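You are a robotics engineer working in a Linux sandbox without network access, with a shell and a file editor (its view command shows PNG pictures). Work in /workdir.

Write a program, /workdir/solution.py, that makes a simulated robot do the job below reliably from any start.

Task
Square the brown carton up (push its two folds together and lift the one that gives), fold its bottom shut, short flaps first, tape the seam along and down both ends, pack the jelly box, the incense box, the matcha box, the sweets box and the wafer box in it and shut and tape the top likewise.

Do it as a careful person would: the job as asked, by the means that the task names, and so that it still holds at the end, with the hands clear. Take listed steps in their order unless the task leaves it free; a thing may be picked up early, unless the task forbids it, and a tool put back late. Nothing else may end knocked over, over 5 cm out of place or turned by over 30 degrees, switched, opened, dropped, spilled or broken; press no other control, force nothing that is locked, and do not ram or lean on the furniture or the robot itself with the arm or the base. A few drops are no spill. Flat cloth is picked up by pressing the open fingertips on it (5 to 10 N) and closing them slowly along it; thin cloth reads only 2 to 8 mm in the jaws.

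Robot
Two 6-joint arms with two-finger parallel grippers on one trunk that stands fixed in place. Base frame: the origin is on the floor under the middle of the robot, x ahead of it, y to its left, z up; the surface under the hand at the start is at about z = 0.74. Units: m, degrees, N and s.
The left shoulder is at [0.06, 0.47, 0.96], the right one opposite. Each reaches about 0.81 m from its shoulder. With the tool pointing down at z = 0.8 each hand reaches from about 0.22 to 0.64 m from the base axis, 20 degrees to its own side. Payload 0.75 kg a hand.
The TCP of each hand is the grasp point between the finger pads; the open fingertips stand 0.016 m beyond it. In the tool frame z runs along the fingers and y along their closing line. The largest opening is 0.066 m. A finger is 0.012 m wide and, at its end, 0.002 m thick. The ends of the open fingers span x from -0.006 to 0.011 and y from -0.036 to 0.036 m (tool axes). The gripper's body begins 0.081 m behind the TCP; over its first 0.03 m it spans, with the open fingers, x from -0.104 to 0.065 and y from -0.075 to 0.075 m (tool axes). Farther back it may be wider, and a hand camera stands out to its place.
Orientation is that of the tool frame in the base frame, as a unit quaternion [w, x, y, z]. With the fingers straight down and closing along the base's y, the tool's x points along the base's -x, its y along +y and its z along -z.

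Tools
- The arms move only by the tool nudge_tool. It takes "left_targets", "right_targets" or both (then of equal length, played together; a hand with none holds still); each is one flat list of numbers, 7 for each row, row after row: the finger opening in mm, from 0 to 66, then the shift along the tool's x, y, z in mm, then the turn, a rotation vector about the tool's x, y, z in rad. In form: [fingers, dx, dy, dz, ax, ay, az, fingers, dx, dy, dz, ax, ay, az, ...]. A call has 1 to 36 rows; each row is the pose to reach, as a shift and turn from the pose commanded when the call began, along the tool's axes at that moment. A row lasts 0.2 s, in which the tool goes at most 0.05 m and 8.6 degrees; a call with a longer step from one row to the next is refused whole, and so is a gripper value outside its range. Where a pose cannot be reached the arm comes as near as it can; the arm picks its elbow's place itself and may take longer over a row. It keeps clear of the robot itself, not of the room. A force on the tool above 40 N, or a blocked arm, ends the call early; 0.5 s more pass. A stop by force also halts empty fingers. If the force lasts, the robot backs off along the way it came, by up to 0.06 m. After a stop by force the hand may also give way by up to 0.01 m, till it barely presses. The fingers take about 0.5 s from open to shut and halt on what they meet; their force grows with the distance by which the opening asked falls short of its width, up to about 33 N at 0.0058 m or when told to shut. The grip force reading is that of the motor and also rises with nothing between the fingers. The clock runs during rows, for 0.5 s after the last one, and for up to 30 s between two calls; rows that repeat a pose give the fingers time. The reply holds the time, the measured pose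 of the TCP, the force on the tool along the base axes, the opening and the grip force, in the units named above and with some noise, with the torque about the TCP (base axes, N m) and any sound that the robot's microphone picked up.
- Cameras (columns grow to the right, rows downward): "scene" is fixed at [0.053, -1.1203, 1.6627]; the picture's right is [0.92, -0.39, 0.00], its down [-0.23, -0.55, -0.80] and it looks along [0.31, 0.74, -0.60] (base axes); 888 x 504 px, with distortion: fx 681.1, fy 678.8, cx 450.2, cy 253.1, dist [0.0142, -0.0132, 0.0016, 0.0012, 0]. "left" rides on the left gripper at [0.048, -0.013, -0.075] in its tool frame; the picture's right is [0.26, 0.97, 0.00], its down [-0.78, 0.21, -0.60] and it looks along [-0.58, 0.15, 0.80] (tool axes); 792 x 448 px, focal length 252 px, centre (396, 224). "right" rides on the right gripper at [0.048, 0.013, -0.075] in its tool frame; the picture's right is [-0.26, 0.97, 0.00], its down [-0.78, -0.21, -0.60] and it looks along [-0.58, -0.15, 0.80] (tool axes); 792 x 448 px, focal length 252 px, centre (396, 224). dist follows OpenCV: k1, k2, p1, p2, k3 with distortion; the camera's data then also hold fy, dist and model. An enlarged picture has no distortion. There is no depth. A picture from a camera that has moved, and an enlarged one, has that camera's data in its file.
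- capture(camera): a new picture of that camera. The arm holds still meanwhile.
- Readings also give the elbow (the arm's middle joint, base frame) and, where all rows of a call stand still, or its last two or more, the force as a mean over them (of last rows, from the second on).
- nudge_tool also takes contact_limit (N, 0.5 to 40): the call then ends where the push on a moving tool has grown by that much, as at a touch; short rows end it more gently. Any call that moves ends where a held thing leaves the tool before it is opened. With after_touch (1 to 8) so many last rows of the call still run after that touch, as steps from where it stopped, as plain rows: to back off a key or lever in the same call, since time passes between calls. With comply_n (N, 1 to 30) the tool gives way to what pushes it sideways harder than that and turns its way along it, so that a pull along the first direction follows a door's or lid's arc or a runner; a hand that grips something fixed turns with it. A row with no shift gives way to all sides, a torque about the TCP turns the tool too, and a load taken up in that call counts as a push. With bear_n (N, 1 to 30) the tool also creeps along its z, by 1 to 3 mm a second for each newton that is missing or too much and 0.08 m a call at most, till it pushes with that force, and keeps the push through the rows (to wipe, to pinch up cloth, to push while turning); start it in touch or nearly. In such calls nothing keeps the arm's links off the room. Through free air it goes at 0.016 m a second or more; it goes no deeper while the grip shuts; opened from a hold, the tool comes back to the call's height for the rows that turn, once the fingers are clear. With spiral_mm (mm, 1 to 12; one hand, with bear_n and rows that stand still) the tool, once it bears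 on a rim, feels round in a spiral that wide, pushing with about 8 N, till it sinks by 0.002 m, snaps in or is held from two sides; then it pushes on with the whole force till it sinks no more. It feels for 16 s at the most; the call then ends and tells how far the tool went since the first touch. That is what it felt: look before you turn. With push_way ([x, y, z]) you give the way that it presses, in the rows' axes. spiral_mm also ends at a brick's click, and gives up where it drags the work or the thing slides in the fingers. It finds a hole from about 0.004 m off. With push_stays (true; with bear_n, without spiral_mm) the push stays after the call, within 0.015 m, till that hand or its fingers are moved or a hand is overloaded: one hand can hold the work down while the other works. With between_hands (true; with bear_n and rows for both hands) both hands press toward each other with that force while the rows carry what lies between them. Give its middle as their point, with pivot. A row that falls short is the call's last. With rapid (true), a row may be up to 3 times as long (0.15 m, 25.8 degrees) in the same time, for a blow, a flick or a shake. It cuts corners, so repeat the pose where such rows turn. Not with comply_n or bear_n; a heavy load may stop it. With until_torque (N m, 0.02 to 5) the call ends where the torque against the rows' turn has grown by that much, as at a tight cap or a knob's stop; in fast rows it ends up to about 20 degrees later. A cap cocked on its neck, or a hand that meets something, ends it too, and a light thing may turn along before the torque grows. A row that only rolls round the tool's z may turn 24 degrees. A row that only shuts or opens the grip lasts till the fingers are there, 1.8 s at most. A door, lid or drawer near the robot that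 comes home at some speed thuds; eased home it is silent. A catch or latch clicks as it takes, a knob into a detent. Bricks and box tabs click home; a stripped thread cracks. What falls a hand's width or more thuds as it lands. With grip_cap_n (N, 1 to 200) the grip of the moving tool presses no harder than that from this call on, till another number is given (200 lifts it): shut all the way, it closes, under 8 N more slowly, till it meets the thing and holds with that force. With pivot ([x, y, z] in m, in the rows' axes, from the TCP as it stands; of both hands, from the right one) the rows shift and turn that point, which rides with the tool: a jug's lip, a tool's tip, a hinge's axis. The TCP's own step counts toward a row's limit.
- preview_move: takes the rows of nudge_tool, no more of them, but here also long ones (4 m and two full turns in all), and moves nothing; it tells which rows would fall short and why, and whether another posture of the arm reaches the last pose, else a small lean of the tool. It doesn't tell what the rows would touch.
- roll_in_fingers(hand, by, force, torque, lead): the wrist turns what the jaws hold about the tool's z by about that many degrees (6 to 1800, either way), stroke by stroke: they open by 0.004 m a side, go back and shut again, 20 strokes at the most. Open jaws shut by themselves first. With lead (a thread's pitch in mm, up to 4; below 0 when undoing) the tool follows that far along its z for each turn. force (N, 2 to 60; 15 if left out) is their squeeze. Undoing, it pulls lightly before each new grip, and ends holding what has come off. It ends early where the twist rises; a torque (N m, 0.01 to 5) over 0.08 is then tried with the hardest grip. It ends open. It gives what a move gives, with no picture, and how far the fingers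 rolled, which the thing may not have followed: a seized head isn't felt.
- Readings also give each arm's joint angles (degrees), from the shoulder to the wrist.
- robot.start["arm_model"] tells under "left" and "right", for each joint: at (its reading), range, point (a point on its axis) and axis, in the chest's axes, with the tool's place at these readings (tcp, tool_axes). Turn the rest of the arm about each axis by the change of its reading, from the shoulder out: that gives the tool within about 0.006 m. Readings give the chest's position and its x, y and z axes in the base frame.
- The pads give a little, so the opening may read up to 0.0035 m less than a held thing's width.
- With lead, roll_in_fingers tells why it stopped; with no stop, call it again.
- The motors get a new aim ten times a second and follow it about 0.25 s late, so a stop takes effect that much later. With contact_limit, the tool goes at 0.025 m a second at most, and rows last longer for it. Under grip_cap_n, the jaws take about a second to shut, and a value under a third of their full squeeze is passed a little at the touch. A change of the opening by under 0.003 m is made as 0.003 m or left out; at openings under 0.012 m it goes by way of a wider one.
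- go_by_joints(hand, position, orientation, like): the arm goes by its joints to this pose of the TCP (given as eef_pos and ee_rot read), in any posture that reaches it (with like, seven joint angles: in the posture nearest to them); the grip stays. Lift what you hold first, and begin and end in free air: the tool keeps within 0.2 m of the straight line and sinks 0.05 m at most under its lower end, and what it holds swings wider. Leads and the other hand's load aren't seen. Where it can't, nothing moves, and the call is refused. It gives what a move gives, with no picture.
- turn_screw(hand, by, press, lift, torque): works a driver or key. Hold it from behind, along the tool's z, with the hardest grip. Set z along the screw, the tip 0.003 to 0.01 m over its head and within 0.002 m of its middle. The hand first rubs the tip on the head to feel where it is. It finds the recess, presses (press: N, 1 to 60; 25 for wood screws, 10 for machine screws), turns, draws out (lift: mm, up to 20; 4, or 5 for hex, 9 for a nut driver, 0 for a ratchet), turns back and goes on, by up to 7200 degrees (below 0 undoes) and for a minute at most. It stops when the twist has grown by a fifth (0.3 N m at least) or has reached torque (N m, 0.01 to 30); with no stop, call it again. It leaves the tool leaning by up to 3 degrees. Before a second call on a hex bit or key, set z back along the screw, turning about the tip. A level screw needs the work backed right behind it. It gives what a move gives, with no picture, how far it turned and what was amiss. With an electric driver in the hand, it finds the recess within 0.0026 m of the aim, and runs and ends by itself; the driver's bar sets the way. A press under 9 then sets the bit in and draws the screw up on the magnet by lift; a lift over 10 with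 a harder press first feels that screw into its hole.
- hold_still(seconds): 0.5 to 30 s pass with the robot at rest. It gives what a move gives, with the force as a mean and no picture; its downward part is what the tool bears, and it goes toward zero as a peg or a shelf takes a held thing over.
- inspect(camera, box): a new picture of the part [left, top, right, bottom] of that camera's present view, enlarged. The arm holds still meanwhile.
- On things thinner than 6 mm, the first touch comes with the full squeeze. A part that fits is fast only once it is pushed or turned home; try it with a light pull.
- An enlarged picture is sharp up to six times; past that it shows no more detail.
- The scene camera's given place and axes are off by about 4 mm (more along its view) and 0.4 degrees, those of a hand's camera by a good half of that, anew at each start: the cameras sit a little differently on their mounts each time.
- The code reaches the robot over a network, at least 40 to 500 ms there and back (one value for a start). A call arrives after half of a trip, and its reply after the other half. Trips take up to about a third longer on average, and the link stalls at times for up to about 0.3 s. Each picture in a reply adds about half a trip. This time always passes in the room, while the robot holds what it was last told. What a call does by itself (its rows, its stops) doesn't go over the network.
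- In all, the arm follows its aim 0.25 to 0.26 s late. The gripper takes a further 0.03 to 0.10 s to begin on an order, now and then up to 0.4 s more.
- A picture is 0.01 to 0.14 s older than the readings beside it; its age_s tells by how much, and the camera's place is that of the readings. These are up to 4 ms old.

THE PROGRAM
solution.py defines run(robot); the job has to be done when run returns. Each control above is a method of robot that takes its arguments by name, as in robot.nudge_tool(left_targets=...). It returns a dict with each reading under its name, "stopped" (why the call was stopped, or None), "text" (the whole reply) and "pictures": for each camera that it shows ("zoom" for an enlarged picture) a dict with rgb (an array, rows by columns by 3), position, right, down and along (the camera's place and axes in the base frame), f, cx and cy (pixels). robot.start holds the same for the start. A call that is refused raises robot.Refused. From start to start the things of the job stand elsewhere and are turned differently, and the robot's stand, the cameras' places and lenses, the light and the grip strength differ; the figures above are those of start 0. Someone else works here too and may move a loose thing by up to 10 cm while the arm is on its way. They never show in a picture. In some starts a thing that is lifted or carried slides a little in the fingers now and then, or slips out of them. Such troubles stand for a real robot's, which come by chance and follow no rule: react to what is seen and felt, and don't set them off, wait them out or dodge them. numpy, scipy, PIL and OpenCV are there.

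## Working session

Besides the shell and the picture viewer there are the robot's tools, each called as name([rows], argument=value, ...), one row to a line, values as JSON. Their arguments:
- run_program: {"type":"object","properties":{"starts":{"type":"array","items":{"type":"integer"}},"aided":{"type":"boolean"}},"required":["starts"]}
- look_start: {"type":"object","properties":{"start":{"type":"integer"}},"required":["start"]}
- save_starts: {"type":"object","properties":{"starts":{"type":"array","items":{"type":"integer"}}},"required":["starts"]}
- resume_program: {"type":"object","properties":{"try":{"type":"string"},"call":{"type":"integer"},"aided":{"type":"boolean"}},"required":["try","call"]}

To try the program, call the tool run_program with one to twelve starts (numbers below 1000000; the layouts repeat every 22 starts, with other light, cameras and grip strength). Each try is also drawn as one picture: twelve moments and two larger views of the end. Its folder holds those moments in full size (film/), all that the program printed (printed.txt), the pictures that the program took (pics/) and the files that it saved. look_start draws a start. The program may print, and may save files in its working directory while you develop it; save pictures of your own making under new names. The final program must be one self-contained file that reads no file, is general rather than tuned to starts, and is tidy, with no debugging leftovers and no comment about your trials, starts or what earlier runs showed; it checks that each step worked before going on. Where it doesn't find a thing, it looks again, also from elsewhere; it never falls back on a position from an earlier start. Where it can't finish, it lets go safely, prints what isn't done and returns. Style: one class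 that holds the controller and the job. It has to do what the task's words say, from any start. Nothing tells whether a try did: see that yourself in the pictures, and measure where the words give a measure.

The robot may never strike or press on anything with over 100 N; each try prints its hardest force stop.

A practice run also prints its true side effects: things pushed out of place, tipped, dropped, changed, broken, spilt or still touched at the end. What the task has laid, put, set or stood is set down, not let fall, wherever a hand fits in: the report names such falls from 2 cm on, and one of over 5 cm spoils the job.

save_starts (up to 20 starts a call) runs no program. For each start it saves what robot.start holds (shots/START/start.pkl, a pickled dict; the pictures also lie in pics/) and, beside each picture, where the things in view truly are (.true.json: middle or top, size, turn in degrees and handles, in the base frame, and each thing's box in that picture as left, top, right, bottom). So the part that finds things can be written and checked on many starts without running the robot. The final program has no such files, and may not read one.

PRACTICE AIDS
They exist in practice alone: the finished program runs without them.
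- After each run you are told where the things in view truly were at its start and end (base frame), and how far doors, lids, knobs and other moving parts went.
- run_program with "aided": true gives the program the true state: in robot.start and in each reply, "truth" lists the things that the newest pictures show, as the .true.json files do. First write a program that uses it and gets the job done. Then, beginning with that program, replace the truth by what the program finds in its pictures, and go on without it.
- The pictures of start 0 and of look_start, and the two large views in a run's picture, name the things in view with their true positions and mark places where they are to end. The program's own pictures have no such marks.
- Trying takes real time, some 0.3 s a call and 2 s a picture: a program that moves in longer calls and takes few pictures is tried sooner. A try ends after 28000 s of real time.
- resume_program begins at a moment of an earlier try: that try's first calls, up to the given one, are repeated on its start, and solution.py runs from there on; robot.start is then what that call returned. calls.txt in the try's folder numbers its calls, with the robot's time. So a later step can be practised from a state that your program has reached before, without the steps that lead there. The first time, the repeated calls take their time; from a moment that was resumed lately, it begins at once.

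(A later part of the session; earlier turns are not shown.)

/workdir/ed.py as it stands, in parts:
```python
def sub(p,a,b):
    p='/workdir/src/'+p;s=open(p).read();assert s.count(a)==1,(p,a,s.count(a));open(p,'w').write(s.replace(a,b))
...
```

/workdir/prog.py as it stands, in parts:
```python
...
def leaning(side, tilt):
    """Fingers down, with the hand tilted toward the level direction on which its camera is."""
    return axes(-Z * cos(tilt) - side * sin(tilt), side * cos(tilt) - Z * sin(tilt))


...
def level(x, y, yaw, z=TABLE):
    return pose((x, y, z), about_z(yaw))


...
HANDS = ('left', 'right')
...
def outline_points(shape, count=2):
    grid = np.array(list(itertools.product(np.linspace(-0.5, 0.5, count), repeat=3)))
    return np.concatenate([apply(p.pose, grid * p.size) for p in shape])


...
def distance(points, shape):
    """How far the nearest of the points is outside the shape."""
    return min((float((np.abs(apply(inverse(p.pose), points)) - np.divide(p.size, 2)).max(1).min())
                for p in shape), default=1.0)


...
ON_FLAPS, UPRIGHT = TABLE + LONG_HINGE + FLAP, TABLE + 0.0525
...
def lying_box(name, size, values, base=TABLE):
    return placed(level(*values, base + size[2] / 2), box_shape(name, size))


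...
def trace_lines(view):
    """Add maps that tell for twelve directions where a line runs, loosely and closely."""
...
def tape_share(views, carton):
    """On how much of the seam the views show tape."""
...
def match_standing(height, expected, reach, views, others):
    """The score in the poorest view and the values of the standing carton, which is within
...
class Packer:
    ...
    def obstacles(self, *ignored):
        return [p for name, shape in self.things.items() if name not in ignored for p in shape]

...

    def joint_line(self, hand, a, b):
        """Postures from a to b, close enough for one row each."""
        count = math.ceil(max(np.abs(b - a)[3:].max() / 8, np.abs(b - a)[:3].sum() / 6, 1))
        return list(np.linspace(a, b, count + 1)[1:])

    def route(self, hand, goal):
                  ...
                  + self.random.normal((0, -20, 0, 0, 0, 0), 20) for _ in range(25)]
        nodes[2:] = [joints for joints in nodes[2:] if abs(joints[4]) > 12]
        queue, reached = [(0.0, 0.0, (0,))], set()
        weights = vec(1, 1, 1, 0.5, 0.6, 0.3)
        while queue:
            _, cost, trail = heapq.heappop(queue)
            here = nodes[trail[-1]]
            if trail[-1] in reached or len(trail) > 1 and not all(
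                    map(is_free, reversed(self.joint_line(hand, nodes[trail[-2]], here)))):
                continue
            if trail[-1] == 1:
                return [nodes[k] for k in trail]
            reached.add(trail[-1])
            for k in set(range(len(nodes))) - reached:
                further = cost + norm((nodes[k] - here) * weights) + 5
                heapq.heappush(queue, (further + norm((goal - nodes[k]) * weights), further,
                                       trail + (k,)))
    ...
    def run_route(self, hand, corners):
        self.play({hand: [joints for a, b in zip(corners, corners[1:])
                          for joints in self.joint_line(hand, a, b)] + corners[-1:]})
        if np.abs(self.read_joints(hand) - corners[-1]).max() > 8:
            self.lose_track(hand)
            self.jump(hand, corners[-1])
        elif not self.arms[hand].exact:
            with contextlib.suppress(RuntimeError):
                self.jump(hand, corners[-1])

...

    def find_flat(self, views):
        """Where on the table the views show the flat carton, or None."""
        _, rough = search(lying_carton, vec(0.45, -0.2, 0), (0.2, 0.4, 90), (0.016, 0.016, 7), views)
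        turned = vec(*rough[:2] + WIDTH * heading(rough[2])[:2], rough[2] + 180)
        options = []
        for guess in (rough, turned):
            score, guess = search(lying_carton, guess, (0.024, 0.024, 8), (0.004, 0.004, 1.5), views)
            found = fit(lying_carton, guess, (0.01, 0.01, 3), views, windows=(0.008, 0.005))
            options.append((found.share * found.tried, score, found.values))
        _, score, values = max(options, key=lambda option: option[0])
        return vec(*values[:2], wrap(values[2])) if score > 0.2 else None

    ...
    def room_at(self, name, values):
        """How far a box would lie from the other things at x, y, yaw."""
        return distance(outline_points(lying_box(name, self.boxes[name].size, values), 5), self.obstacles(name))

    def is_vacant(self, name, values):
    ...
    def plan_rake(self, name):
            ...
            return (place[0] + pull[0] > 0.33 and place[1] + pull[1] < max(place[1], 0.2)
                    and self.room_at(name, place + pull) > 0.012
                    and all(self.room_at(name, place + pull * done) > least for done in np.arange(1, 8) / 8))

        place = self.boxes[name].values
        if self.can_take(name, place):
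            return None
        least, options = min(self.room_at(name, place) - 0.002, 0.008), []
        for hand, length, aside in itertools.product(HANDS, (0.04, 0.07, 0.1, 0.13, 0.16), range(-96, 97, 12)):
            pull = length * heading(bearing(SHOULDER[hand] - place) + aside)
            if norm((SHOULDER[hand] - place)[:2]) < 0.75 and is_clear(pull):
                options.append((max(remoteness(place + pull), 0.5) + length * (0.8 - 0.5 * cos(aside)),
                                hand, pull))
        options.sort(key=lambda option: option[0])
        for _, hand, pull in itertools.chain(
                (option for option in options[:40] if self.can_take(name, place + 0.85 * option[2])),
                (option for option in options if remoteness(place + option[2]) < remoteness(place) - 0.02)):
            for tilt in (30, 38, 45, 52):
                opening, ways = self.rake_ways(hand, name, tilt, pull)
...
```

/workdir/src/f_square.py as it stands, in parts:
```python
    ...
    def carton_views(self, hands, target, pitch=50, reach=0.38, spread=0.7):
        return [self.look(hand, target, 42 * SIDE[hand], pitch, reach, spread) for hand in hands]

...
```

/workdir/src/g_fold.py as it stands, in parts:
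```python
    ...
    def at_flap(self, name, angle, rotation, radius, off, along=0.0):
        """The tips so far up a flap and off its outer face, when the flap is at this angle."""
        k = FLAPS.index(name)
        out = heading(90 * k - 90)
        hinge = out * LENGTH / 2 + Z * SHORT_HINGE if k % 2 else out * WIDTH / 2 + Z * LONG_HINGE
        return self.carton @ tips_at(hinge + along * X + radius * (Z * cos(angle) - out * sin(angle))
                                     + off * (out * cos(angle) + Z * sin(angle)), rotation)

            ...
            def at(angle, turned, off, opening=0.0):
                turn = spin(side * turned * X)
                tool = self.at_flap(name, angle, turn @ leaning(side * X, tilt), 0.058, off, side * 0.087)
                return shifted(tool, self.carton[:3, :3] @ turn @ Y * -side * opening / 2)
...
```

```bash
cd /workdir && cat src/f_square.py && cat src/g_fold.py
```

```text
    # ------------------------------------------------------------ squaring the carton up

    def note_lying(self, values):
        self.lying, self.seen = values, True
        self.things['carton'] = lying_carton(values)

    def upset_lying(self, corner):
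        """Note that the lying carton is being bent to this angle, and may be anywhere on its way."""
        self.lying, self.seen = vec(*self.lying[:3], corner), False
        shapes = [lying_carton(vec(*self.lying[:3], angle)) for angle in (FLAT, 90, corner + 20)]
        self.things['carton'] = [envelope(level(*self.lying[:3]), sum(shapes, []))]

    def carton_views(self, hands, target, pitch=50, reach=0.38, spread=0.7):
        return [self.look(hand, target, 42 * SIDE[hand], pitch, reach, spread) for hand in hands]

    def see_lying(self, hands=HANDS, corners=CORNERS):
        """Find the lying carton again, and how far it is open, which its near end shows best."""
        self.seen = False
        for reach, spread in (((0.06, 0.06, 20), 0.7), ((0.16, 0.16, 60), 1.5), ((0.2, 0.3, 90), 2.0)):
            middle = lying(*self.lying)[:3, 3]
            if len(corners) == 1:
                views = self.carton_views(hands, middle, 58, 0.4, spread)
            else:
                views = [self.look(hand, middle - 0.09 * X, 25 * SIDE[hand], 52, 0.3 + reach[0], spread, 90)
                         for hand in hands]
            if spread > 1:
                self.go_home(*HANDS, posture=ASIDE)
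                views.append(self.picture('scene'))
            found = match_lying(self.lying, reach, corners, views, self.obstacles('carton'))
            if found.score > 0.2 * len(views) and found.share > 0.5:
                return self.note_lying(found.values)
        raise RuntimeError('the lying carton was not found')

    def drag_flat(self, goal, press):
        """Press the carton flat and slide it toward x, y, yaw under the right hand's open fingers.

        It only turns while it slides, so small circles lengthen the way where that is needed.
        """
        spot, corner = vec(0.085, 0, 2 * BOARD), self.lying[3]
        start, end = (apply(level(*values[:3]), spot) for values in (self.lying, goal))
        arc = [start + WIDTH * (heading(self.lying[2]) * (cos(angle) - 1) + Z * sin(angle))
               for angle in np.linspace(corner, 4.5, 1 + int(corner / 12))]
        turn = wrap(goal[2] - self.lying[2])
        loops = max(0, math.ceil((abs(turn) * 0.007 - norm(end - start)) / 0.09))
        points = list(np.linspace(start, end, 6))
        points += [end + 0.015 * (heading(angle) - X) for angle in range(45, 360 * loops + 1, 45)]
        lengths = np.cumsum([0] + [norm(b - a) + 1e-4 for a, b in zip(points, points[1:])])
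        ways = []
        for facing in range(0, 360, 45):
            def at(point, share=0.0):
                return tips_at(point - press * Z, leaning(heading(facing + turn * share), 0), 0.016)
            ways.append(([at(arc[0] + 0.06 * Z), *map(at, arc[:-1]), at(start + (press + 0.008) * Z)],
                         [*map(at, points, lengths / lengths[-1]),
                          at(points[-1] + 0.06 * Z + (arc[0] - start)[2] * Z, 1.0)]))
        down, along = max(ways, key=lambda way: way[1][0][0, 0] + way[1][-1][0, 0] + min(
            self.entry('right', way[0] + way[1][:6] + way[1][-2:])[0], 10))
        self.enter({'right': down + along}, WIDE)
        self.move('right', *down[1:], speed=0.06)
        error = self.feel_bottom('right') - spot[2]
        self.move('right', *(shifted(tool, error * Z) for tool in along), speed=0.08)
        self.note_lying(vec(*goal, corner))

    @staticmethod
    def anchor_way(flat):
        """The left hand's way to stand its shut fingers on the table behind the near fold."""
        frame = level(*flat[:3])
        tool = tips_at(vec(-0.12, 0, 0.002), axes(X * sin(48) - Z * cos(48), -Y), 0.016)
        return [frame @ shifted(tool, vec(back, 0, up)) for back, up in (
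            (-0.05, 0.1), (-0.008, 0.015), (0, 0), (-0.07, 0.07), (-0.11, 0.2))]

    @staticmethod
    def pusher(flat, corner, ahead, above=0.0):
        """The right hand with its tips at the far fold, or so far ahead, at this corner angle."""
        tips = vec(0.1135 + WIDTH * cos(corner) - ahead, 0, 0.0074 + 0.144 * sin(corner) + above)
        return level(*flat[:3]) @ tips_at(tips, leaning(X, 25), 0.016)

    @staticmethod
    def astride(flat, side, corner, ahead, above):
        """The right hand's open fingers astride the far fold at this corner angle: one tip so
        far above the upper wall, the other at the wall below it, or so far ahead."""
        tilt = 23
        fold = vec(LENGTH / 2 + WIDTH * cos(corner) + BOARD * sin(corner), 0,
                   BOARD + WIDTH * sin(corner) - BOARD * cos(corner))
        low = 2 * BOARD + WIDTH * sin(corner) + above - WIDE * sin(tilt)
        inward = (fold[2] - low) * min(0.3, cos(corner) / sin(corner)) + ahead
        tips = vec(fold[0] - inward, 0, low) + WIDE / 2 * vec(-cos(tilt), 0, sin(tilt))
        return level(*flat[:3]) @ tips_at(tips, axes(-vec(sin(tilt), 0, cos(tilt)), side), 0.016)

    def bring_flat(self):
        """Slide the flat carton to a place at which both hands get at its folds."""
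        goals = [vec(x, y, yaw) for x in (0.41, 0.43, 0.395) for yaw in (-90, -80, -100)
                 for y in (-0.15, -0.135, -0.122)]
        rooms = [self.room_at_fold(goal) for goal in goals]
        goal = goals[int(np.argmax(np.minimum(rooms, 0.02)))]
        press, flat = 0.003, self.lying[3] < 4
        for _ in range(8):
            miss = self.lying[:3] - goal
            if max(norm(miss[:2]) / 0.012, abs(wrap(miss[2])) / 4) < (1 if flat else 3):
                return
            before = self.lying
            try:
                self.drag_flat(goal - (0.02 if abs(wrap(miss[2])) > 35 else 0) * X, press)
            except RuntimeError as trouble:
                self.recover(trouble)
                press -= 0.004
            self.see_lying(*([['right'], [FLAT]] if flat else []))
            if norm(((self.lying - before) * (1, 1, 0.002, 0))) < 0.3 * norm(miss * (1, 1, 0.002)):
                press += 0.002
        raise RuntimeError('the flat carton does not slide')

    def room_at_fold(self, flat):
        tools = self.pusher(flat, 0, -0.017), self.astride(flat, Y, 18, -0.02, 0.015)
        return min(distance(apply(tool, np.concatenate(hand_hulls('right', WIDE))),
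                            self.obstacles('carton')) for tool in tools)

    def tip_height(self, hand):
        return apply(self.tool(hand), 0.016 * Z)[2] - TABLE

    def feel_bottom(self, hand):
        """Lower a hand until its tips stand on something, and tell at what height they read."""
        for _ in range(7):
            before = self.tip_height(hand)
            self.shift(hand, -0.003 * Z)
            if before - self.tip_height(hand) < 0.0012:
                break
        return self.tip_height(hand)

    def meet_fold(self, flat, height):
        """Bring the right hand's tips to the far fold, at this height, for the flat carton only
        opens to a push on the very line of its folds. Tell how much higher they have to aim."""
        table = self.feel_bottom('right') - 0.0034
        above = table + height - 0.0074
        for ahead in (-0.018, -0.012, -0.007, -0.003, 0.001):
            self.move('right', self.pusher(flat, 0, ahead, above), speed=0.03)
            above += 0.7 * (table + height - self.tip_height('right'))
        return above

    def set_anchor(self, way, corner):
        """Stand the left hand behind the near fold, while the right one begins this way, on
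        which it bends the carton to this corner angle. Give the left hand's way out."""
        anchor = self.anchor_way(self.lying)
        self.enter({'left': anchor}, 0)
        self.enter({'right': way}, WIDE)
        self.upset_lying(corner)
        self.follow({'left': anchor[1:2], 'right': way[1:2]})
        self.follow({'left': anchor[2:3], 'right': way[2:3]}, speed=0.03)
        self.feel_bottom('left')
        return anchor[3:]

    def open_flat(self, height, firmness):
        """Push the folds together and lift the one that gives."""
        flat, near = self.lying, self.pusher(self.lying, 0, -0.018)
        lift = [self.pusher(flat, angle, firmness * share) for angle, share in (
            (0, 1), (5, 1), (10, 1), (20, 1), (30, 0.9), (45, 0.7), (60, 0.5), (75, 0.5))]
        away = [self.pusher(flat, angle, -0.005) for angle in (60, 45, 30)]
        away.append(self.pusher(flat, 30, -0.02, 0.11))
        leave = self.set_anchor([shifted(near, 0.1 * Z), shifted(near, 0.015 * Z), near] + lift + away, 25)
        above = self.meet_fold(flat, height + WIDTH * (sin(flat[3]) - sin(FLAT)))
        self.move('right', shifted(lift[0], above * Z), speed=0.03)
        self.move('right', *lift[1:], speed=0.05)
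        self.move('right', *away, speed=0.08)
        self.move('left', *leave)

    def bend_past_square(self):
        """Bend the half open carton past square to its stop, so that it springs back to square.

        Once it leans over, the finger on top keeps it from sliding, and the left hand makes room.
        """
        flat, corner, ways = self.lying, self.lying[3], []
        for side in (Y, -Y):
            at = functools.partial(self.astride, flat, side)
            ways.append((
                [at(corner, -0.025, 0.08), at(corner, -0.025, 0.015), at(corner, -0.008, 0.007)],
                [at(angle, 0.008, np.interp(angle, (35, 55, 100), (0.007, 0.002, -0.006)))
                 for angle in (*range(round(corner), 85, 10), 85, 100)],
                [at(angle, 0.006, -0.008) for angle in (112, 124, 135)],
                [at(125, -0.012, 0.005), at(105, -0.012, 0.008), at(85, -0.012, 0.012), at(80, -0.012, 0.08)]))
        start, lift, over, back = max(ways, key=lambda way: self.entry('right', sum(way, []))[0])
        leave = self.set_anchor(start + lift + over + back, 90)
        self.move('right', *lift, speed=0.05)
        self.move('left', *leave)
        self.move('right', *over, speed=0.05, hold=20)
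        self.move('right', *back, speed=0.08)

    def square_up(self, pushes):
        """Take the next step toward a square carton; pushes gives ways to push on a flat one."""
        self.bring_flat()
        if not self.recalibrated and self.lying[3] < 4:
            self.recalibrated = True
            self.calibrate(self.lying, 5)
        if self.lying[3] < 10:
            self.open_flat(*next(pushes))
        else:
            self.bend_past_square()

    def stand_way(self):
        """The right hand's way that pinches the lying tube's upper wall and stands it on the bench."""
        start, ways = lying(*self.lying), []
        pinch = heading(self.lying[3]) * WIDTH / 2 + vec(0, BOARD / 2, LONG_HINGE)
        for turn, side in itertools.product((180, -180), (X, -X)):
            grips = [pose(pinch + back * Z, axes(-Z * cos(dip) - Y * sin(dip), side))
                     for dip, back in ((28, 0.108), (28, 0.05), (25, 0.005), (3, 0))]
            goal = BENCH[ON_FLAPS] + (-0.01, 0, turn)
            frames = [shifted(start, 0.03 * Z)]
            frames += [pose((0.41, -0.15, 0.9), about_y(pitch) @ axes(-X, -Y)) for pitch in range(0, 90, 15)]
            frames += [level(*place, 0.9) for place in np.linspace((0.41, -0.15, -90), goal, 7)]
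            frames += [level(*goal, ON_FLAPS - 0.001), level(*goal, ON_FLAPS + 0.1)]
            ways.append([start @ grip for grip in grips] + [frame @ grips[-1] for frame in frames])
        return max(ways, key=lambda way: self.entry('right', way)[0])

    def pinch_card(self, *hands):
        for hand in hands:
            self.arms[hand].opening = 0
        self.play({hand: [self.arms[hand].joints] * 4 for hand in hands})
        if not all(0.001 < self.read_opening(hand) < 0.008 for hand in hands):
            raise RuntimeError('the carton is not in the fingers')

    def stand_up(self):
        """Stand the lying tube up, its bottom upward."""
        way = self.stand_way()
        self.go_home('left')
        self.enter({'right': way}, WIDE)
        self.move('right', *way[1:4], speed=0.08)
        self.pinch_card('right')
        self.note_standing(ON_FLAPS, vec(*BENCH[ON_FLAPS], 90, 0, 0, 0, 0))
        self.things['carton'] += lying_carton(self.lying)
        self.move('right', *way[4:-2], speed=0.09)
        self.move('right', way[-2], speed=0.05)
        self.grip('right', 0.03)
        self.move('right', way[-1])
        self.expect()

    def has_stood_up(self):
        """Find the carton again, and tell whether it stands."""
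        try:
            self.see_lying()
            return False
        except RuntimeError:
            if self.standing is None:
                raise
        self.see_standing()
        return True

    def set_up_carton(self):
        """Square the carton up and stand it up, from wherever it gets to."""
        pushes = itertools.cycle(((0.0075, 0.028), (0.006, 0.032), (0.009, 0.032), (0.011, 0.036),
                                  (0.0045, 0.036)))
        for _ in range(14):
            if not self.seen and self.has_stood_up():
                return None
            try:
                if abs(self.lying[3] - 90) < 8 and self.entry('right', self.stand_way())[0] > 0:
                    self.stand_up()
                    return self.see_standing()
                self.square_up(pushes)
            except RuntimeError as trouble:
                self.recover(trouble)
            self.seen = False
        raise TimeoutError('the carton could not be squared up')

    # ------------------------------------------------------------ the standing carton

    def note_standing(self, height, values):
        """Keep x, y, yaw, the corner angle and the near, right, far and left flaps' angles."""
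        if wrap(values[2] + 65) ** 2 > 90 ** 2:
            values = vec(*values[:2], values[2] + 180, values[3], *np.roll(values[4:], 2))
        self.height, self.standing = height, vec(*values[:2], wrap(values[2]), *values[3:])
        self.carton = level(*self.standing[:3], height)
        self.things['carton'] = standing_carton(height, self.standing)

    def expect(self, place=None, **flaps):
        """Note what a move should have made of the carton."""
        values = self.standing.copy()
        values[:3] = values[:3] if place is None else place
        for name, angle in flaps.items():
            values[4 + FLAPS.index(name)] = angle
        self.note_standing(self.height, values)

    def flap(self, name):
        return self.standing[4 + FLAPS.index(name)]

    def see_standing(self):
        """Find the standing carton again, with the angles of its flaps and the tape on them."""
        others, self.seen, middle = self.obstacles('carton'), False, self.carton[:3, 3]
        for reach, away, spread, least in (((0.12, 0.12, 36), 0.44, 0.7, 90), ((0.2, 0.2, 88), 0.5, 1.0, 85),
                                           ((0.2, 0.2, 88), 0.5, 1.6, 65)):
            views = list(map(trace_lines, self.carton_views(HANDS, middle + 0.04 * Z, 48, away, spread)))
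            other = ON_FLAPS if self.height == UPRIGHT else UPRIGHT
            for height, corner in ((self.height, self.standing[3]), (ON_FLAPS, 68), (ON_FLAPS, 112), (other, 90)):
                expected = np.r_[self.standing[:3], corner, self.standing[4:]]
                score, values = match_standing(height, expected, reach, views, others)
                tape, top = max((tape_share(views, level(*values[:3], top)), top) for top in (height, ON_FLAPS))
                if score > (25 if tape > 0.5 else least):
                    self.seen, self.taped = True, tape > 0.85
                    if tape > 0.5:
                        return self.note_standing(top, np.r_[values[:4], [88] * 4])
                    return self.note_standing(height, values)
            middle = (self.carton[:3, 3] + vec(*values[:2], self.height)) / 2
        raise RuntimeError('the standing carton was not found')

    def at_corner(self, hand, slant, tilt, press):
        """In the carton's frame, open fingers astride of the hand's own upright edge."""
        out = SIDE[hand] * heading(-slant)
        corner = SIDE[hand] * vec(0.1135 - 0.033 * sin(slant), 0.033 * cos(slant) - 0.0785, 0)
        rotation, height = leaning(out, tilt), 0.8515 if self.height == ON_FLAPS else 0.81
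        return tips_at(corner + out * (0.003 - press) - 0.003 * rotation[:, 0]
                       + (height - self.height) * Z, rotation, 0.016)

    def cage_way(self, hand, goal):
        """A hand's way when the carton is slid to x, y, yaw between both."""
        frames = [level(*place, self.height) for place in np.linspace(self.standing[:3], goal, 6)]
        ways = []
        for tilt, slant in itertools.product((55, 48), (35, 25, 45, 18)):
            off, on = (self.at_corner(hand, slant, tilt, press) for press in (-0.04, 0.004))
            ways.append([shifted(frames[0] @ off, 0.07 * Z), frames[0] @ off,
                         *(frame @ on for frame in frames),
                         frames[-1] @ off, shifted(frames[-1] @ off, 0.07 * Z)])
        return self.best_way(hand, ways, WIDE)

    def best_way(self, hand, ways, opening, target='carton'):
        """The first of the ways that is easy to follow and clear of all but its target."""
        def ease(way):
            return min(self.entry(hand, way)[0], 6)
        ways = sorted(ways, key=ease, reverse=True)
        return next((way for way in ways if self.is_open(hand, way, opening, [target])), ways[0])

    def stretch(self, ways, first, last=None, **options):
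        """Follow a stretch of each hand's way."""
        self.follow({hand: way[first:last] for hand, way in ways.items()}, **options)

    def is_at(self, goal, within=0.01):
        return steps(self.carton, level(*goal, self.height), within, 6) == 1

    def slide_carton(self, goal):
        ways = {hand: self.cage_way(hand, goal) for hand in HANDS}
        self.enter(ways, WIDE)
        self.stretch(ways, 1, 2)
        self.stretch(ways, 2, 3, speed=0.05)
        self.stretch(ways, 3, 8, speed=0.06, turn=15)
        self.expect(goal)
        self.stretch(ways, 8)

    def true_up(self):
        """Pinch both short flaps of the open tube and bring it, square, to the bench."""
        goal, ways = vec(*BENCH[ON_FLAPS], 92), {}
        for hand in HANDS:
            options, slope = [], self.flap(hand)
            for facing, tilt in itertools.product((0, 180), (0, 15)):
                def pinch(x, y, yaw, corner, back=0.0):
                    wall = level(x, y, yaw, ON_FLAPS) @ pose(
                        SIDE[hand] * X * (LENGTH + BOARD) / 2 + SHORT_HINGE * Z, about_z(corner - 90))
                    return (wall @ pose((0, 0, 0), about_y(-SIDE[hand] * slope) @ spin(tilt * X))
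                            @ pose((0.035 + back) * Z, leaning(heading(facing - 90), 0)))
                options.append([pinch(*self.standing[:4], 0.08),
                                *(pinch(*stop) for stop in np.linspace(self.standing[:4], goal, 5)),
                                pinch(*goal, 0.08)])
            ways[hand] = self.best_way(hand, options, 0.04)
        self.enter(ways, 0.04)
        self.stretch(ways, 1, 2, speed=0.08)
        self.pinch_card(*HANDS)
        self.stretch(ways, 2, 6, speed=0.05, turn=15, hold=2)
        self.note_standing(ON_FLAPS, vec(*goal, *self.standing[4:]))
        for hand in HANDS:
            self.grip(hand, 0.03)
        self.stretch(ways, 6)

    def bring_carton(self, goal, within=0.01):
        self.persist('slide the carton', functools.partial(self.slide_carton, goal),
                     lambda: self.is_at(goal, within))

    def persist(self, what, step, is_done, tries=4):
        """Take a step with the standing carton and look at it, until it is done."""
        if not self.seen:
            self.see_standing()
        for _ in range(tries):
            if is_done():
                return
            try:
                step()
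            except RuntimeError as trouble:
                self.recover(trouble)
            self.see_standing()
        if not is_done():
            raise TimeoutError(f'could not {what}')

    # ------------------------------------------------------------ folding the flaps

    def at_flap(self, name, angle, rotation, radius, off, along=0.0):
        """The tips so far up a flap and off its outer face, when the flap is at this angle."""
        k = FLAPS.index(name)
        out = heading(90 * k - 90)
        hinge = out * LENGTH / 2 + Z * SHORT_HINGE if k % 2 else out * WIDTH / 2 + Z * LONG_HINGE
        return self.carton @ tips_at(hinge + along * X + radius * (Z * cos(angle) - out * sin(angle))
                                     + off * (out * cos(angle) + Z * sin(angle)), rotation)

    def bend_short_flaps(self):
        """Bend both short flaps in at once, so far that they stay nearly shut."""
        ways = {}
        for hand in HANDS:
            out = SIDE[hand] * X
            arc = [self.at_flap(hand, angle, leaning(out, np.interp(angle, (0, 60, 90, 138), (8, 44, 45, 37))),
                                np.interp(angle, (90, 138), (0.05, 0.043)), 0.009)
                   for angle in (0, 30, 60, 90, 115, 138, 115, 90, 60)]
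            aside = shifted(arc[0], self.carton[:3, :3] @ out * 0.025)
            ways[hand] = [shifted(aside, 0.06 * Z), aside, *arc,
                          shifted(arc[-1], self.carton[:3, :3] @ out * 0.03 + 0.05 * Z)]
        self.enter(ways, 0.05)
        self.stretch(ways, 1, 2)
        self.stretch(ways, 2, 8, speed=0.07)
        self.wait(5)
        self.expect(left=74, right=74)
        self.stretch(ways, 8, speed=0.1)

    def long_flap_way(self, hand):
        """The way on which a hand turns its long flap by the corner, which does not push the
        carton away, and then presses it down with the outer finger."""
        name, side, ways = LONG_FLAP[hand], SIDE[hand], []
        for tilt in (55, 65, 45):
            def at(angle, turned, off, opening=0.0):
                turn = spin(side * turned * X)
                tool = self.at_flap(name, angle, turn @ leaning(side * X, tilt), 0.058, off, side * 0.087)
                return shifted(tool, self.carton[:3, :3] @ turn @ Y * -side * opening / 2)
            held = [at(angle, angle, BOARD / 2) for angle in np.linspace(self.flap(name), 50, 4)]
            pressed = [at(angle, turned, 0.006, 0.034)
                       for angle, turned in ((50, 25), (62, 0), (80, -12), (105, -12))]
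            down = at(105, -12, 0.008)
            above, outside = (shifted(down, 0.07 * Z + side * by * self.carton[:3, 1]) for by in (0.02, 0.04))
            lead = [held[0] @ pose(-0.07 * Z), *held, *pressed] if self.flap(name) < FOLDED else [outside]
            ways.append([*lead, down, above])
        return self.best_way(hand, ways, 0.034)

    def wedge_tool(self, above, along=0.0):
        return self.carton @ tips_at(vec(along, 0.035, SHORT_HINGE + above), leaning(-Y, 0), 0.016)

    def wedge_short_flaps(self):
        """Spread the right hand's fingers between the short flaps and take these down level."""
        above, angles = 0.011, np.arange(-20, 21, 0.5)
        self.move('right', self.wedge_tool(above), speed=0.05)
        self.grip('right', WIDE)
        for _ in range(14):
            tips = apply(inverse(self.carton) @ self.tool('right'), 0.016 * Z)[2] - SHORT_HINGE
            gaps = (LENGTH - 2 * FLAP * np.cos(np.radians(angles))
                    - 0.77 * (BOARD + FLAP * np.sin(np.radians(angles)) - tips))
            rise = angles[np.abs(gaps - self.read_opening('right')).argmin()]
            if rise <= -3:
                return
            while self.arms['right'].opening > self.read_opening('right') + 0.004:
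                self.arms['right'].opening -= 0.003
            above -= 0.005 if rise > 8 else 0.003
            self.move('right', self.wedge_tool(above), speed=0.03)
        raise RuntimeError('the short flaps slipped from the fingers')

    def fold_long_flap(self, hand, way):
        """Fold a long flap that stands between the hand's fingers, and keep it down."""
        self.pinch_card(hand)
        self.move(hand, *way[2:5], speed=0.05, turn=20)
        self.grip(hand, 0.034)
        self.move(hand, *way[5:9], speed=0.05)
        self.arms[hand].opening = 0.012
        self.move(hand, way[9], speed=0.05, hold=1)

    def fold_over_wedge(self, way):
        """Fold the near flap over the short ones while the right hand holds them level."""
        wedge = [self.wedge_tool(0.06, 0.15), self.wedge_tool(0.05)]
        self.enter({'left': way}, 0.04)
        self.enter({'right': wedge + [self.wedge_tool(-0.02)]}, 0.05)
        self.follow({'left': way[1:2], 'right': wedge[1:]})
        self.wedge_short_flaps()
        self.fold_long_flap('left', way)
        self.grip('right', 0.03)
        self.move('right', *wedge[::-1])

    def fold_long_flaps(self):
        """Bring both long flaps down and hold them so for a while, so that they stay half shut."""
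        ways = {hand: self.long_flap_way(hand) for hand in HANDS}
        for k, hand in enumerate(sorted(HANDS, key=lambda hand: self.flap(LONG_FLAP[hand]) < FOLDED)):
            way = ways[hand]
            if self.flap(LONG_FLAP[hand]) >= FOLDED:
                self.enter({hand: way}, 0.012)
                self.move(hand, way[1], speed=0.05)
            elif k == 0:
                self.fold_over_wedge(way)
            else:
                self.enter({hand: way}, 0.04)
                self.move(hand, way[1])
                self.fold_long_flap(hand, way)
            self.expect(left=88, right=88, **{LONG_FLAP[hand]: 90})
        self.wait(5)
        self.expect(near=52, far=52)
        self.stretch(ways, -1, speed=0.05)

    def fold_flaps(self):
        shorts = self.flap('left'), self.flap('right')
        if max(self.flap('near'), self.flap('far')) >= FOLDED:
            self.bring_carton(BENCH[self.height], 0.03)
        else:
            if self.height == UPRIGHT or max(shorts) > 45 or abs(self.standing[2] + 90) > 35:
                self.bring_carton(BENCH[self.height], 0.017 if self.height == ON_FLAPS else 0.01)
            if self.height == ON_FLAPS and max(shorts) <= 45:
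                self.persist('stand the carton square', self.true_up, lambda: (
                    self.is_at(BENCH[ON_FLAPS], 0.017) and abs(self.standing[3] - 90) < 3.5))
            if min(shorts) < 62:
                return self.bend_short_flaps()
        return self.fold_long_flaps()

    def shut_end(self):
        """Fold the upper end shut, short flaps first."""
        self.persist('fold the flaps', self.fold_flaps, lambda: self.standing[4:].min() >= FOLDED, 8)
```

```bash
cd /workdir && cat > /tmp/a.py <<'EOF'
from ed import *
sub(C,'''    def joint_line(self, hand, a, b):''','''    @staticmethod
    def joint_line(a, b):''')
sub(C,'self.joint_line(hand, nodes[trail[-2]], here)','self.joint_line(nodes[trail[-2]], here)')
sub(C,'self.joint_line(hand, a, b)','self.joint_line(a, b)')
sub(K,'''    def find_flat(self, views):''','''    @staticmethod
    def find_flat(views):''')
sub(B,'''        return distance(outline_points(lying_box(name, self.boxes[name].size, values), 5), self.obstacles(name))
''','''        shape = lying_box(name, self.boxes[name].size, values)
        return distance(outline_points(shape, 5), self.obstacles(name))
''')
sub(B,'''        for hand, length, aside in itertools.product(HANDS, (0.04, 0.07, 0.1, 0.13, 0.16), range(-96, 97, 12)):
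''','''        for hand, length, aside in itertools.product(HANDS, (0.04, 0.07, 0.1, 0.13, 0.16),
                                                     range(-96, 97, 12)):
''')
sub('f_square.py','''                [at(125, -0.012, 0.005), at(105, -0.012, 0.008), at(85, -0.012, 0.012), at(80, -0.012, 0.08)]))
''','''                [at(angle, -0.012, above)
                 for angle, above in ((125, 0.005), (105, 0.008), (85, 0.012), (80, 0.08))]))
''')
sub('g_fold.py','''        for reach, away, spread, least in (((0.12, 0.12, 36), 0.44, 0.7, 90), ((0.2, 0.2, 88), 0.5, 1.0, 85),
                                           ((0.2, 0.2, 88), 0.5, 1.6, 65)):
            views = list(map(trace_lines, self.carton_views(HANDS, middle + 0.04 * Z, 48, away, spread)))
            other = ON_FLAPS if self.height == UPRIGHT else UPRIGHT
            for height, corner in ((self.height, self.standing[3]), (ON_FLAPS, 68), (ON_FLAPS, 112), (other, 90)):
                expected = np.r_[self.standing[:3], corner, self.standing[4:]]
                score, values = match_standing(height, expected, reach, views, others)
                tape, top = max((tape_share(views, level(*values[:3], top)), top) for top in (height, ON_FLAPS))
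''','''        guesses = ((self.height, self.standing[3]), (ON_FLAPS, 68), (ON_FLAPS, 112),
                   (ON_FLAPS if self.height == UPRIGHT else UPRIGHT, 90))
        for reach, away, spread, least in (((0.12, 0.12, 36), 0.44, 0.7, 90),
                                           ((0.2, 0.2, 88), 0.5, 1.0, 85),
                                           ((0.2, 0.2, 88), 0.5, 1.6, 65)):
            views = [trace_lines(view)
                     for view in self.carton_views(HANDS, middle + 0.04 * Z, 48, away, spread)]
            for height, corner in guesses:
                expected = np.r_[self.standing[:3], corner, self.standing[4:]]
                score, values = match_standing(height, expected, reach, views, others)
                tape, top = max((tape_share(views, level(*values[:3], top)), top)
                                for top in (height, ON_FLAPS))
''')
sub('g_fold.py','''            arc = [self.at_flap(hand, angle, leaning(out, np.interp(angle, (0, 60, 90, 138), (8, 44, 45, 37))),
                                np.interp(angle, (90, 138), (0.05, 0.043)), 0.009)
''','''            arc = [self.at_flap(hand, angle,
                                leaning(out, np.interp(angle, (0, 60, 90, 138), (8, 44, 45, 37))),
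                                np.interp(angle, (90, 138), (0.05, 0.043)), 0.009)
''')
EOF
python - < /tmp/a.py && ./build.sh && python lint.py; grep -n "joint_line\|find_flat" lab.py; cat src/h_tape.py
```

```text
lines 2688 over100 59 over110 []

    # ------------------------------------------------------------ taping

    def gun_way(self, place):
        """The way down to the gun at a place, a little askew where the wrist needs it."""
        ways = []
        for roll, flatter in itertools.product((0, 4, -4, 8, -8), (0, 10, 20)):
            tool = place @ GUN_GRIP @ pose((0, 0, 0), about_z(roll))
            ways.append([shifted(tool, height * Z) @ pose((0, 0, 0), about_y(flatter * height / 0.13))
                         for height in (0.13, 0.05, 0)])
        return self.best_way('right', ways, WIDE, 'gun')

    def handy_place(self, place):
        """The place nearest to this one at which the hand can come down behind the lying gun."""
        others, yaw = self.obstacles('gun'), bearing(place[:, 0])
        options = [level(*place[:2, 3] + (dx, dy), turned, place[2, 3])
                   for dx in (0, 0.02, 0.04, 0.06, 0.09, -0.04) for dy in (0, -0.04, -0.1)
                   for turned in (yaw, yaw + 10, 5)]
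        for option in sorted(options, key=lambda option: steps(place, option, 0.002, 1)):
            if (self.is_open('right', self.gun_way(option), WIDE, ['gun']) and (
                    steps(place, option, 0.002, 1) == 1
                    or distance(outline_points(placed(option, GUN + GUN_NOSE), 3), others) > 0.01)):
                return option
        return place

    def note_gun(self, place):
        self.gun = place
        self.things['gun'] = placed(place, GUN + GUN_NOSE)

    def slide_gun(self, goal):
        """Pinch the gun's handle from above, and slide it over the table."""
        stops, ways = [self.gun, goal], []
        if steps(*stops, 1, 40) > 1:
            stops[1:1] = [pose(GUN_TURNING_PLACE, stop[:3, :3]) for stop in stops]
        for facing, tilt in itertools.product((X, -X), (0, 15, -15)):
            tools = [place @ tips_at(vec(0.035, 0, -0.012), leaning(facing, tilt)) for place in filled(stops)]
            ways.append([shifted(tools[0], 0.08 * Z), *tools, shifted(tools[-1], 0.08 * Z)])
        way = self.best_way('right', ways, 0.05, 'gun')
        self.enter({'right': way}, 0.05)
        self.move('right', way[1], speed=0.08)
        self.grip('right', 0, grip_cap_n=200)
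        self.move('right', *way[2:-1], speed=0.05, turn=20, hold=1)
        self.note_gun(goal)
        self.grip('right', 0.05)
        self.move('right', way[-1])

    def take_gun(self):
        """Grip the gun's handle so that its rear comes to bear on the palm, and lift it."""
        self.go_home('left')
        if 'gun' not in self.things:
            self.find_gun()
        if steps(self.gun, self.handy_place(self.gun), 0.002, 1) > 1:
            self.find_gun()
            self.borrow_gun()
            self.slide_gun(self.handy_place(self.gun))
        way, planned = self.gun_way(self.gun), self.gun
        self.enter({'right': way}, WIDE)
        for station in way[1:]:
            if not self.spot_gun(self.picture('right'), self.gun, 0.024, 10):
                del self.things['gun']
            if 'gun' not in self.things or steps(planned, self.gun, 0.012, 4) > 1:
                raise RuntimeError('the tape gun is not where it was')
            self.move('right', self.gun @ inverse(planned) @ station, speed=0.08, hold=1)
        self.borrow_gun()
        self.grip('right', 0, grip_cap_n=200)
        self.wait(1)
        del self.things['gun']
        self.note_held_gun(GUN_IN_HAND)
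        self.arms['right'].origin = self.aim('right')
        self.check_gun()
        self.move('right', *way[1::-1], speed=0.06)
        self.see_held_gun()

    def borrow_gun(self):
        """Note where the gun belongs, which is a new place only if someone else has moved it."""
        if not self.gun_out and (self.gun_home is None or steps(self.gun_home, self.gun, 0.035, 20) > 1):
            self.gun_home = self.gun
        self.gun_out = True

    def note_held_gun(self, values):
        self.gun_in_hand = held_gun(values)
        self.arms['right'].load = placed(self.gun_in_hand, GUN + GUN_NOSE)

    def has_gun(self):
        return len(self.arms['right'].load) > 1 and 0.012 < self.read_opening('right') < 0.028

    def check_gun(self):
        if not self.has_gun():
            raise RuntimeError('the tape gun is not in the fingers')

    def see_held_gun(self):
        """Measure how the gun sits in the fingers."""
        self.check_gun()
        view, tool = self.picture('right'), self.tool('right')
        fits = [fit(lambda values: placed(tool @ held_gun(values), GUN[::-1]),
                    GUN_IN_HAND + np.r_[slide * held_gun(GUN_IN_HAND)[:3, 0], pitch],
                    (0.004, 0.0015, 0.004, 3), [view], windows=(0.008, 0.005, 0.003, 0.002))
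                for slide in (0, -0.006, 0.006, -0.012, 0.012) for pitch in (0, 4, -4)]
        best = max(fits, key=lambda found: found.share - 0.004 * norm(
            (found.values - GUN_IN_HAND) * (1000, 1000, 1000, 1)))
        if best.share > 0.6:
            self.note_held_gun(best.values * (1, 0, 1, 1))

    def put_gun_back(self, above):
        """Lay the gun down nose first, so that it turns level in the fingers."""
        place = self.handy_place(self.gun_home)
        way = self.gun_way(place)
        self.enter({'right': way})
        self.move('right', way[1])
        self.check_gun()
        self.move('right', shifted(way[2], above * Z), speed=0.04, hold=1)
        self.arms['right'].load = []
        self.note_gun(place)
        self.grip('right', 0.05)
        self.move('right', *way[1::-1])
        if not self.spot_gun(self.picture('right'), place, 0.024, 10):
            self.find_gun()

    def stow_gun(self):
        """Put the gun back where it lay, or slide it there if it has slipped."""
        for attempt in range(6):
            if not self.gun_out:
                return
            try:
                if self.has_gun():
                    self.put_gun_back(0.003 + 0.003 * attempt)
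                else:
                    self.find_gun()
                    if steps(self.gun, self.gun_home, 0.025, 15) > 1:
                        self.slide_gun(self.gun_home)
                        continue
                self.gun_out = steps(self.gun, self.gun_home, 0.025, 15) > 1
            except RuntimeError as trouble:
                self.recover(trouble)
        if self.gun_out:
            raise TimeoutError('the tape gun could not be put back')

    def tape_way(self, carton, *stages):
        """The right hand's poses for these stages of the roller's path."""
        grip = pose(-ROLLER) @ inverse(self.gun_in_hand)
        return [carton @ pose(vec(along, 0, above) / 1000 + (LONG_HINGE + BOARD) * Z,
                              about_y(dip) @ axes(-Y, X)) @ grip
                for stage in stages for along, above, dip in TAPE_PATH[stage]]

    @staticmethod
    def holding_way(carton):
        """The left hand's way: astride of the seam to keep it shut, then beside it."""
        top = LONG_HINGE + BOARD
        astride = [tips_at(vec(-0.05, 0, top + above), leaning(-X, 35)) for above in (0.07, -0.012, 0.04)]
        beside = [tips_at(vec(-0.04, 0.056, top + above), leaning(heading(131), 40))
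                  for above in (0.03, -0.018)]
        return [carton @ tool for tool in astride + beside] + [
            carton @ shifted(beside[0], 0.06 * Z + 0.05 * heading(131))]

    def taping_place(self):
        """A place for the carton at which both hands can follow their ways."""
        def ease(place):
            carton = level(*place, self.height)
            way = self.tape_way(carton, *TAPE_PATH)
            least, joints = self.entry('right', way)
            if joints is None:
                return -9
            gun = outline_points([p for tool in way for p in placed(tool @ self.gun_in_hand, GUN + GUN_NOSE)])
            return min(least, self.entry('left', self.holding_way(carton))[0],
                       distance(gun, self.obstacles('carton')) * 500, 8)
        return max((vec(x, y, yaw) for yaw in (-40, -32) for x in (0.385, 0.405)
                    for y in (-0.14, -0.12, -0.17)), key=ease)

    def roll_tape(self, stage):
        """Take the roller through a stage, and give the sounds that the tape made."""
        self.sounds = []
        self.move('right', *self.tape_way(self.carton, stage), speed=0.03, turn=12)
        return self.sounds

    def run_gun(self):
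        """Run the gun up one end, along the seam and down the other end, and part the tape."""
        self.take_gun()
        holding = self.holding_way(self.carton)
        self.enter({'right': self.tape_way(self.carton, *TAPE_PATH)})
        self.enter({'left': holding}, WIDE)
        self.move('left', holding[1], speed=0.05)
        self.see_held_gun()
        self.move('right', *self.tape_way(self.carton, 'approach'))
        self.roll_tape('start')
        up = self.roll_tape('first end')
        self.move('left', holding[2])
        self.arms['left'].opening = 0
        self.move('left', *holding[3:5], speed=0.08)
        along, down = self.roll_tape('seam'), self.roll_tape('second end')
        self.one_strip = set(up) == set(along) == set(down[:1]) == {'rip'}
        self.move('right', *self.tape_way(self.carton, 'leave'), speed=0.06, turn=20)
        self.expect(near=88, far=88, left=88, right=88)
        self.move('left', holding[5])

    def lay_tape(self):
        self.shut_end()
        self.gun_in_hand = held_gun(GUN_IN_HAND)
        self.bring_carton(self.taping_place())
        try:
            self.run_gun()
        except RuntimeError as trouble:
            self.recover(trouble)
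        self.stow_gun()

    def has_tail(self, hand):
        """Whether the tape runs well down the end that faces this hand."""
        out = SIDE[hand] * self.carton[:3, 0]
        view = self.look(hand, self.carton[:3, 3] + out * LENGTH / 2,
                         bearing(-out) - 30 * (hand == 'right'), 38, 0.3, 0.6)
        contrasts = np.fmax.reduce([tape_contrasts([view], self.carton, np.array(
            [(SIDE[hand] * 0.114, across, LONG_HINGE + BOARD - depth)
             for depth in np.linspace(0.018, 0.038, 6)]))[0] for across in (-0.012, 0, 0.012)])
        return np.sum(contrasts > 0.15) >= 5

    def tape_end(self):
        """Tape the upper end, and again if no single strip runs from one end down the other."""
        for _ in range(3):
            self.taped = self.one_strip = False
            self.persist('tape the seam', self.lay_tape, lambda: self.taped, 5)
            if self.one_strip and all(map(self.has_tail, HANDS)):
                return
        print('The tape may not reach far enough down one end.')
```

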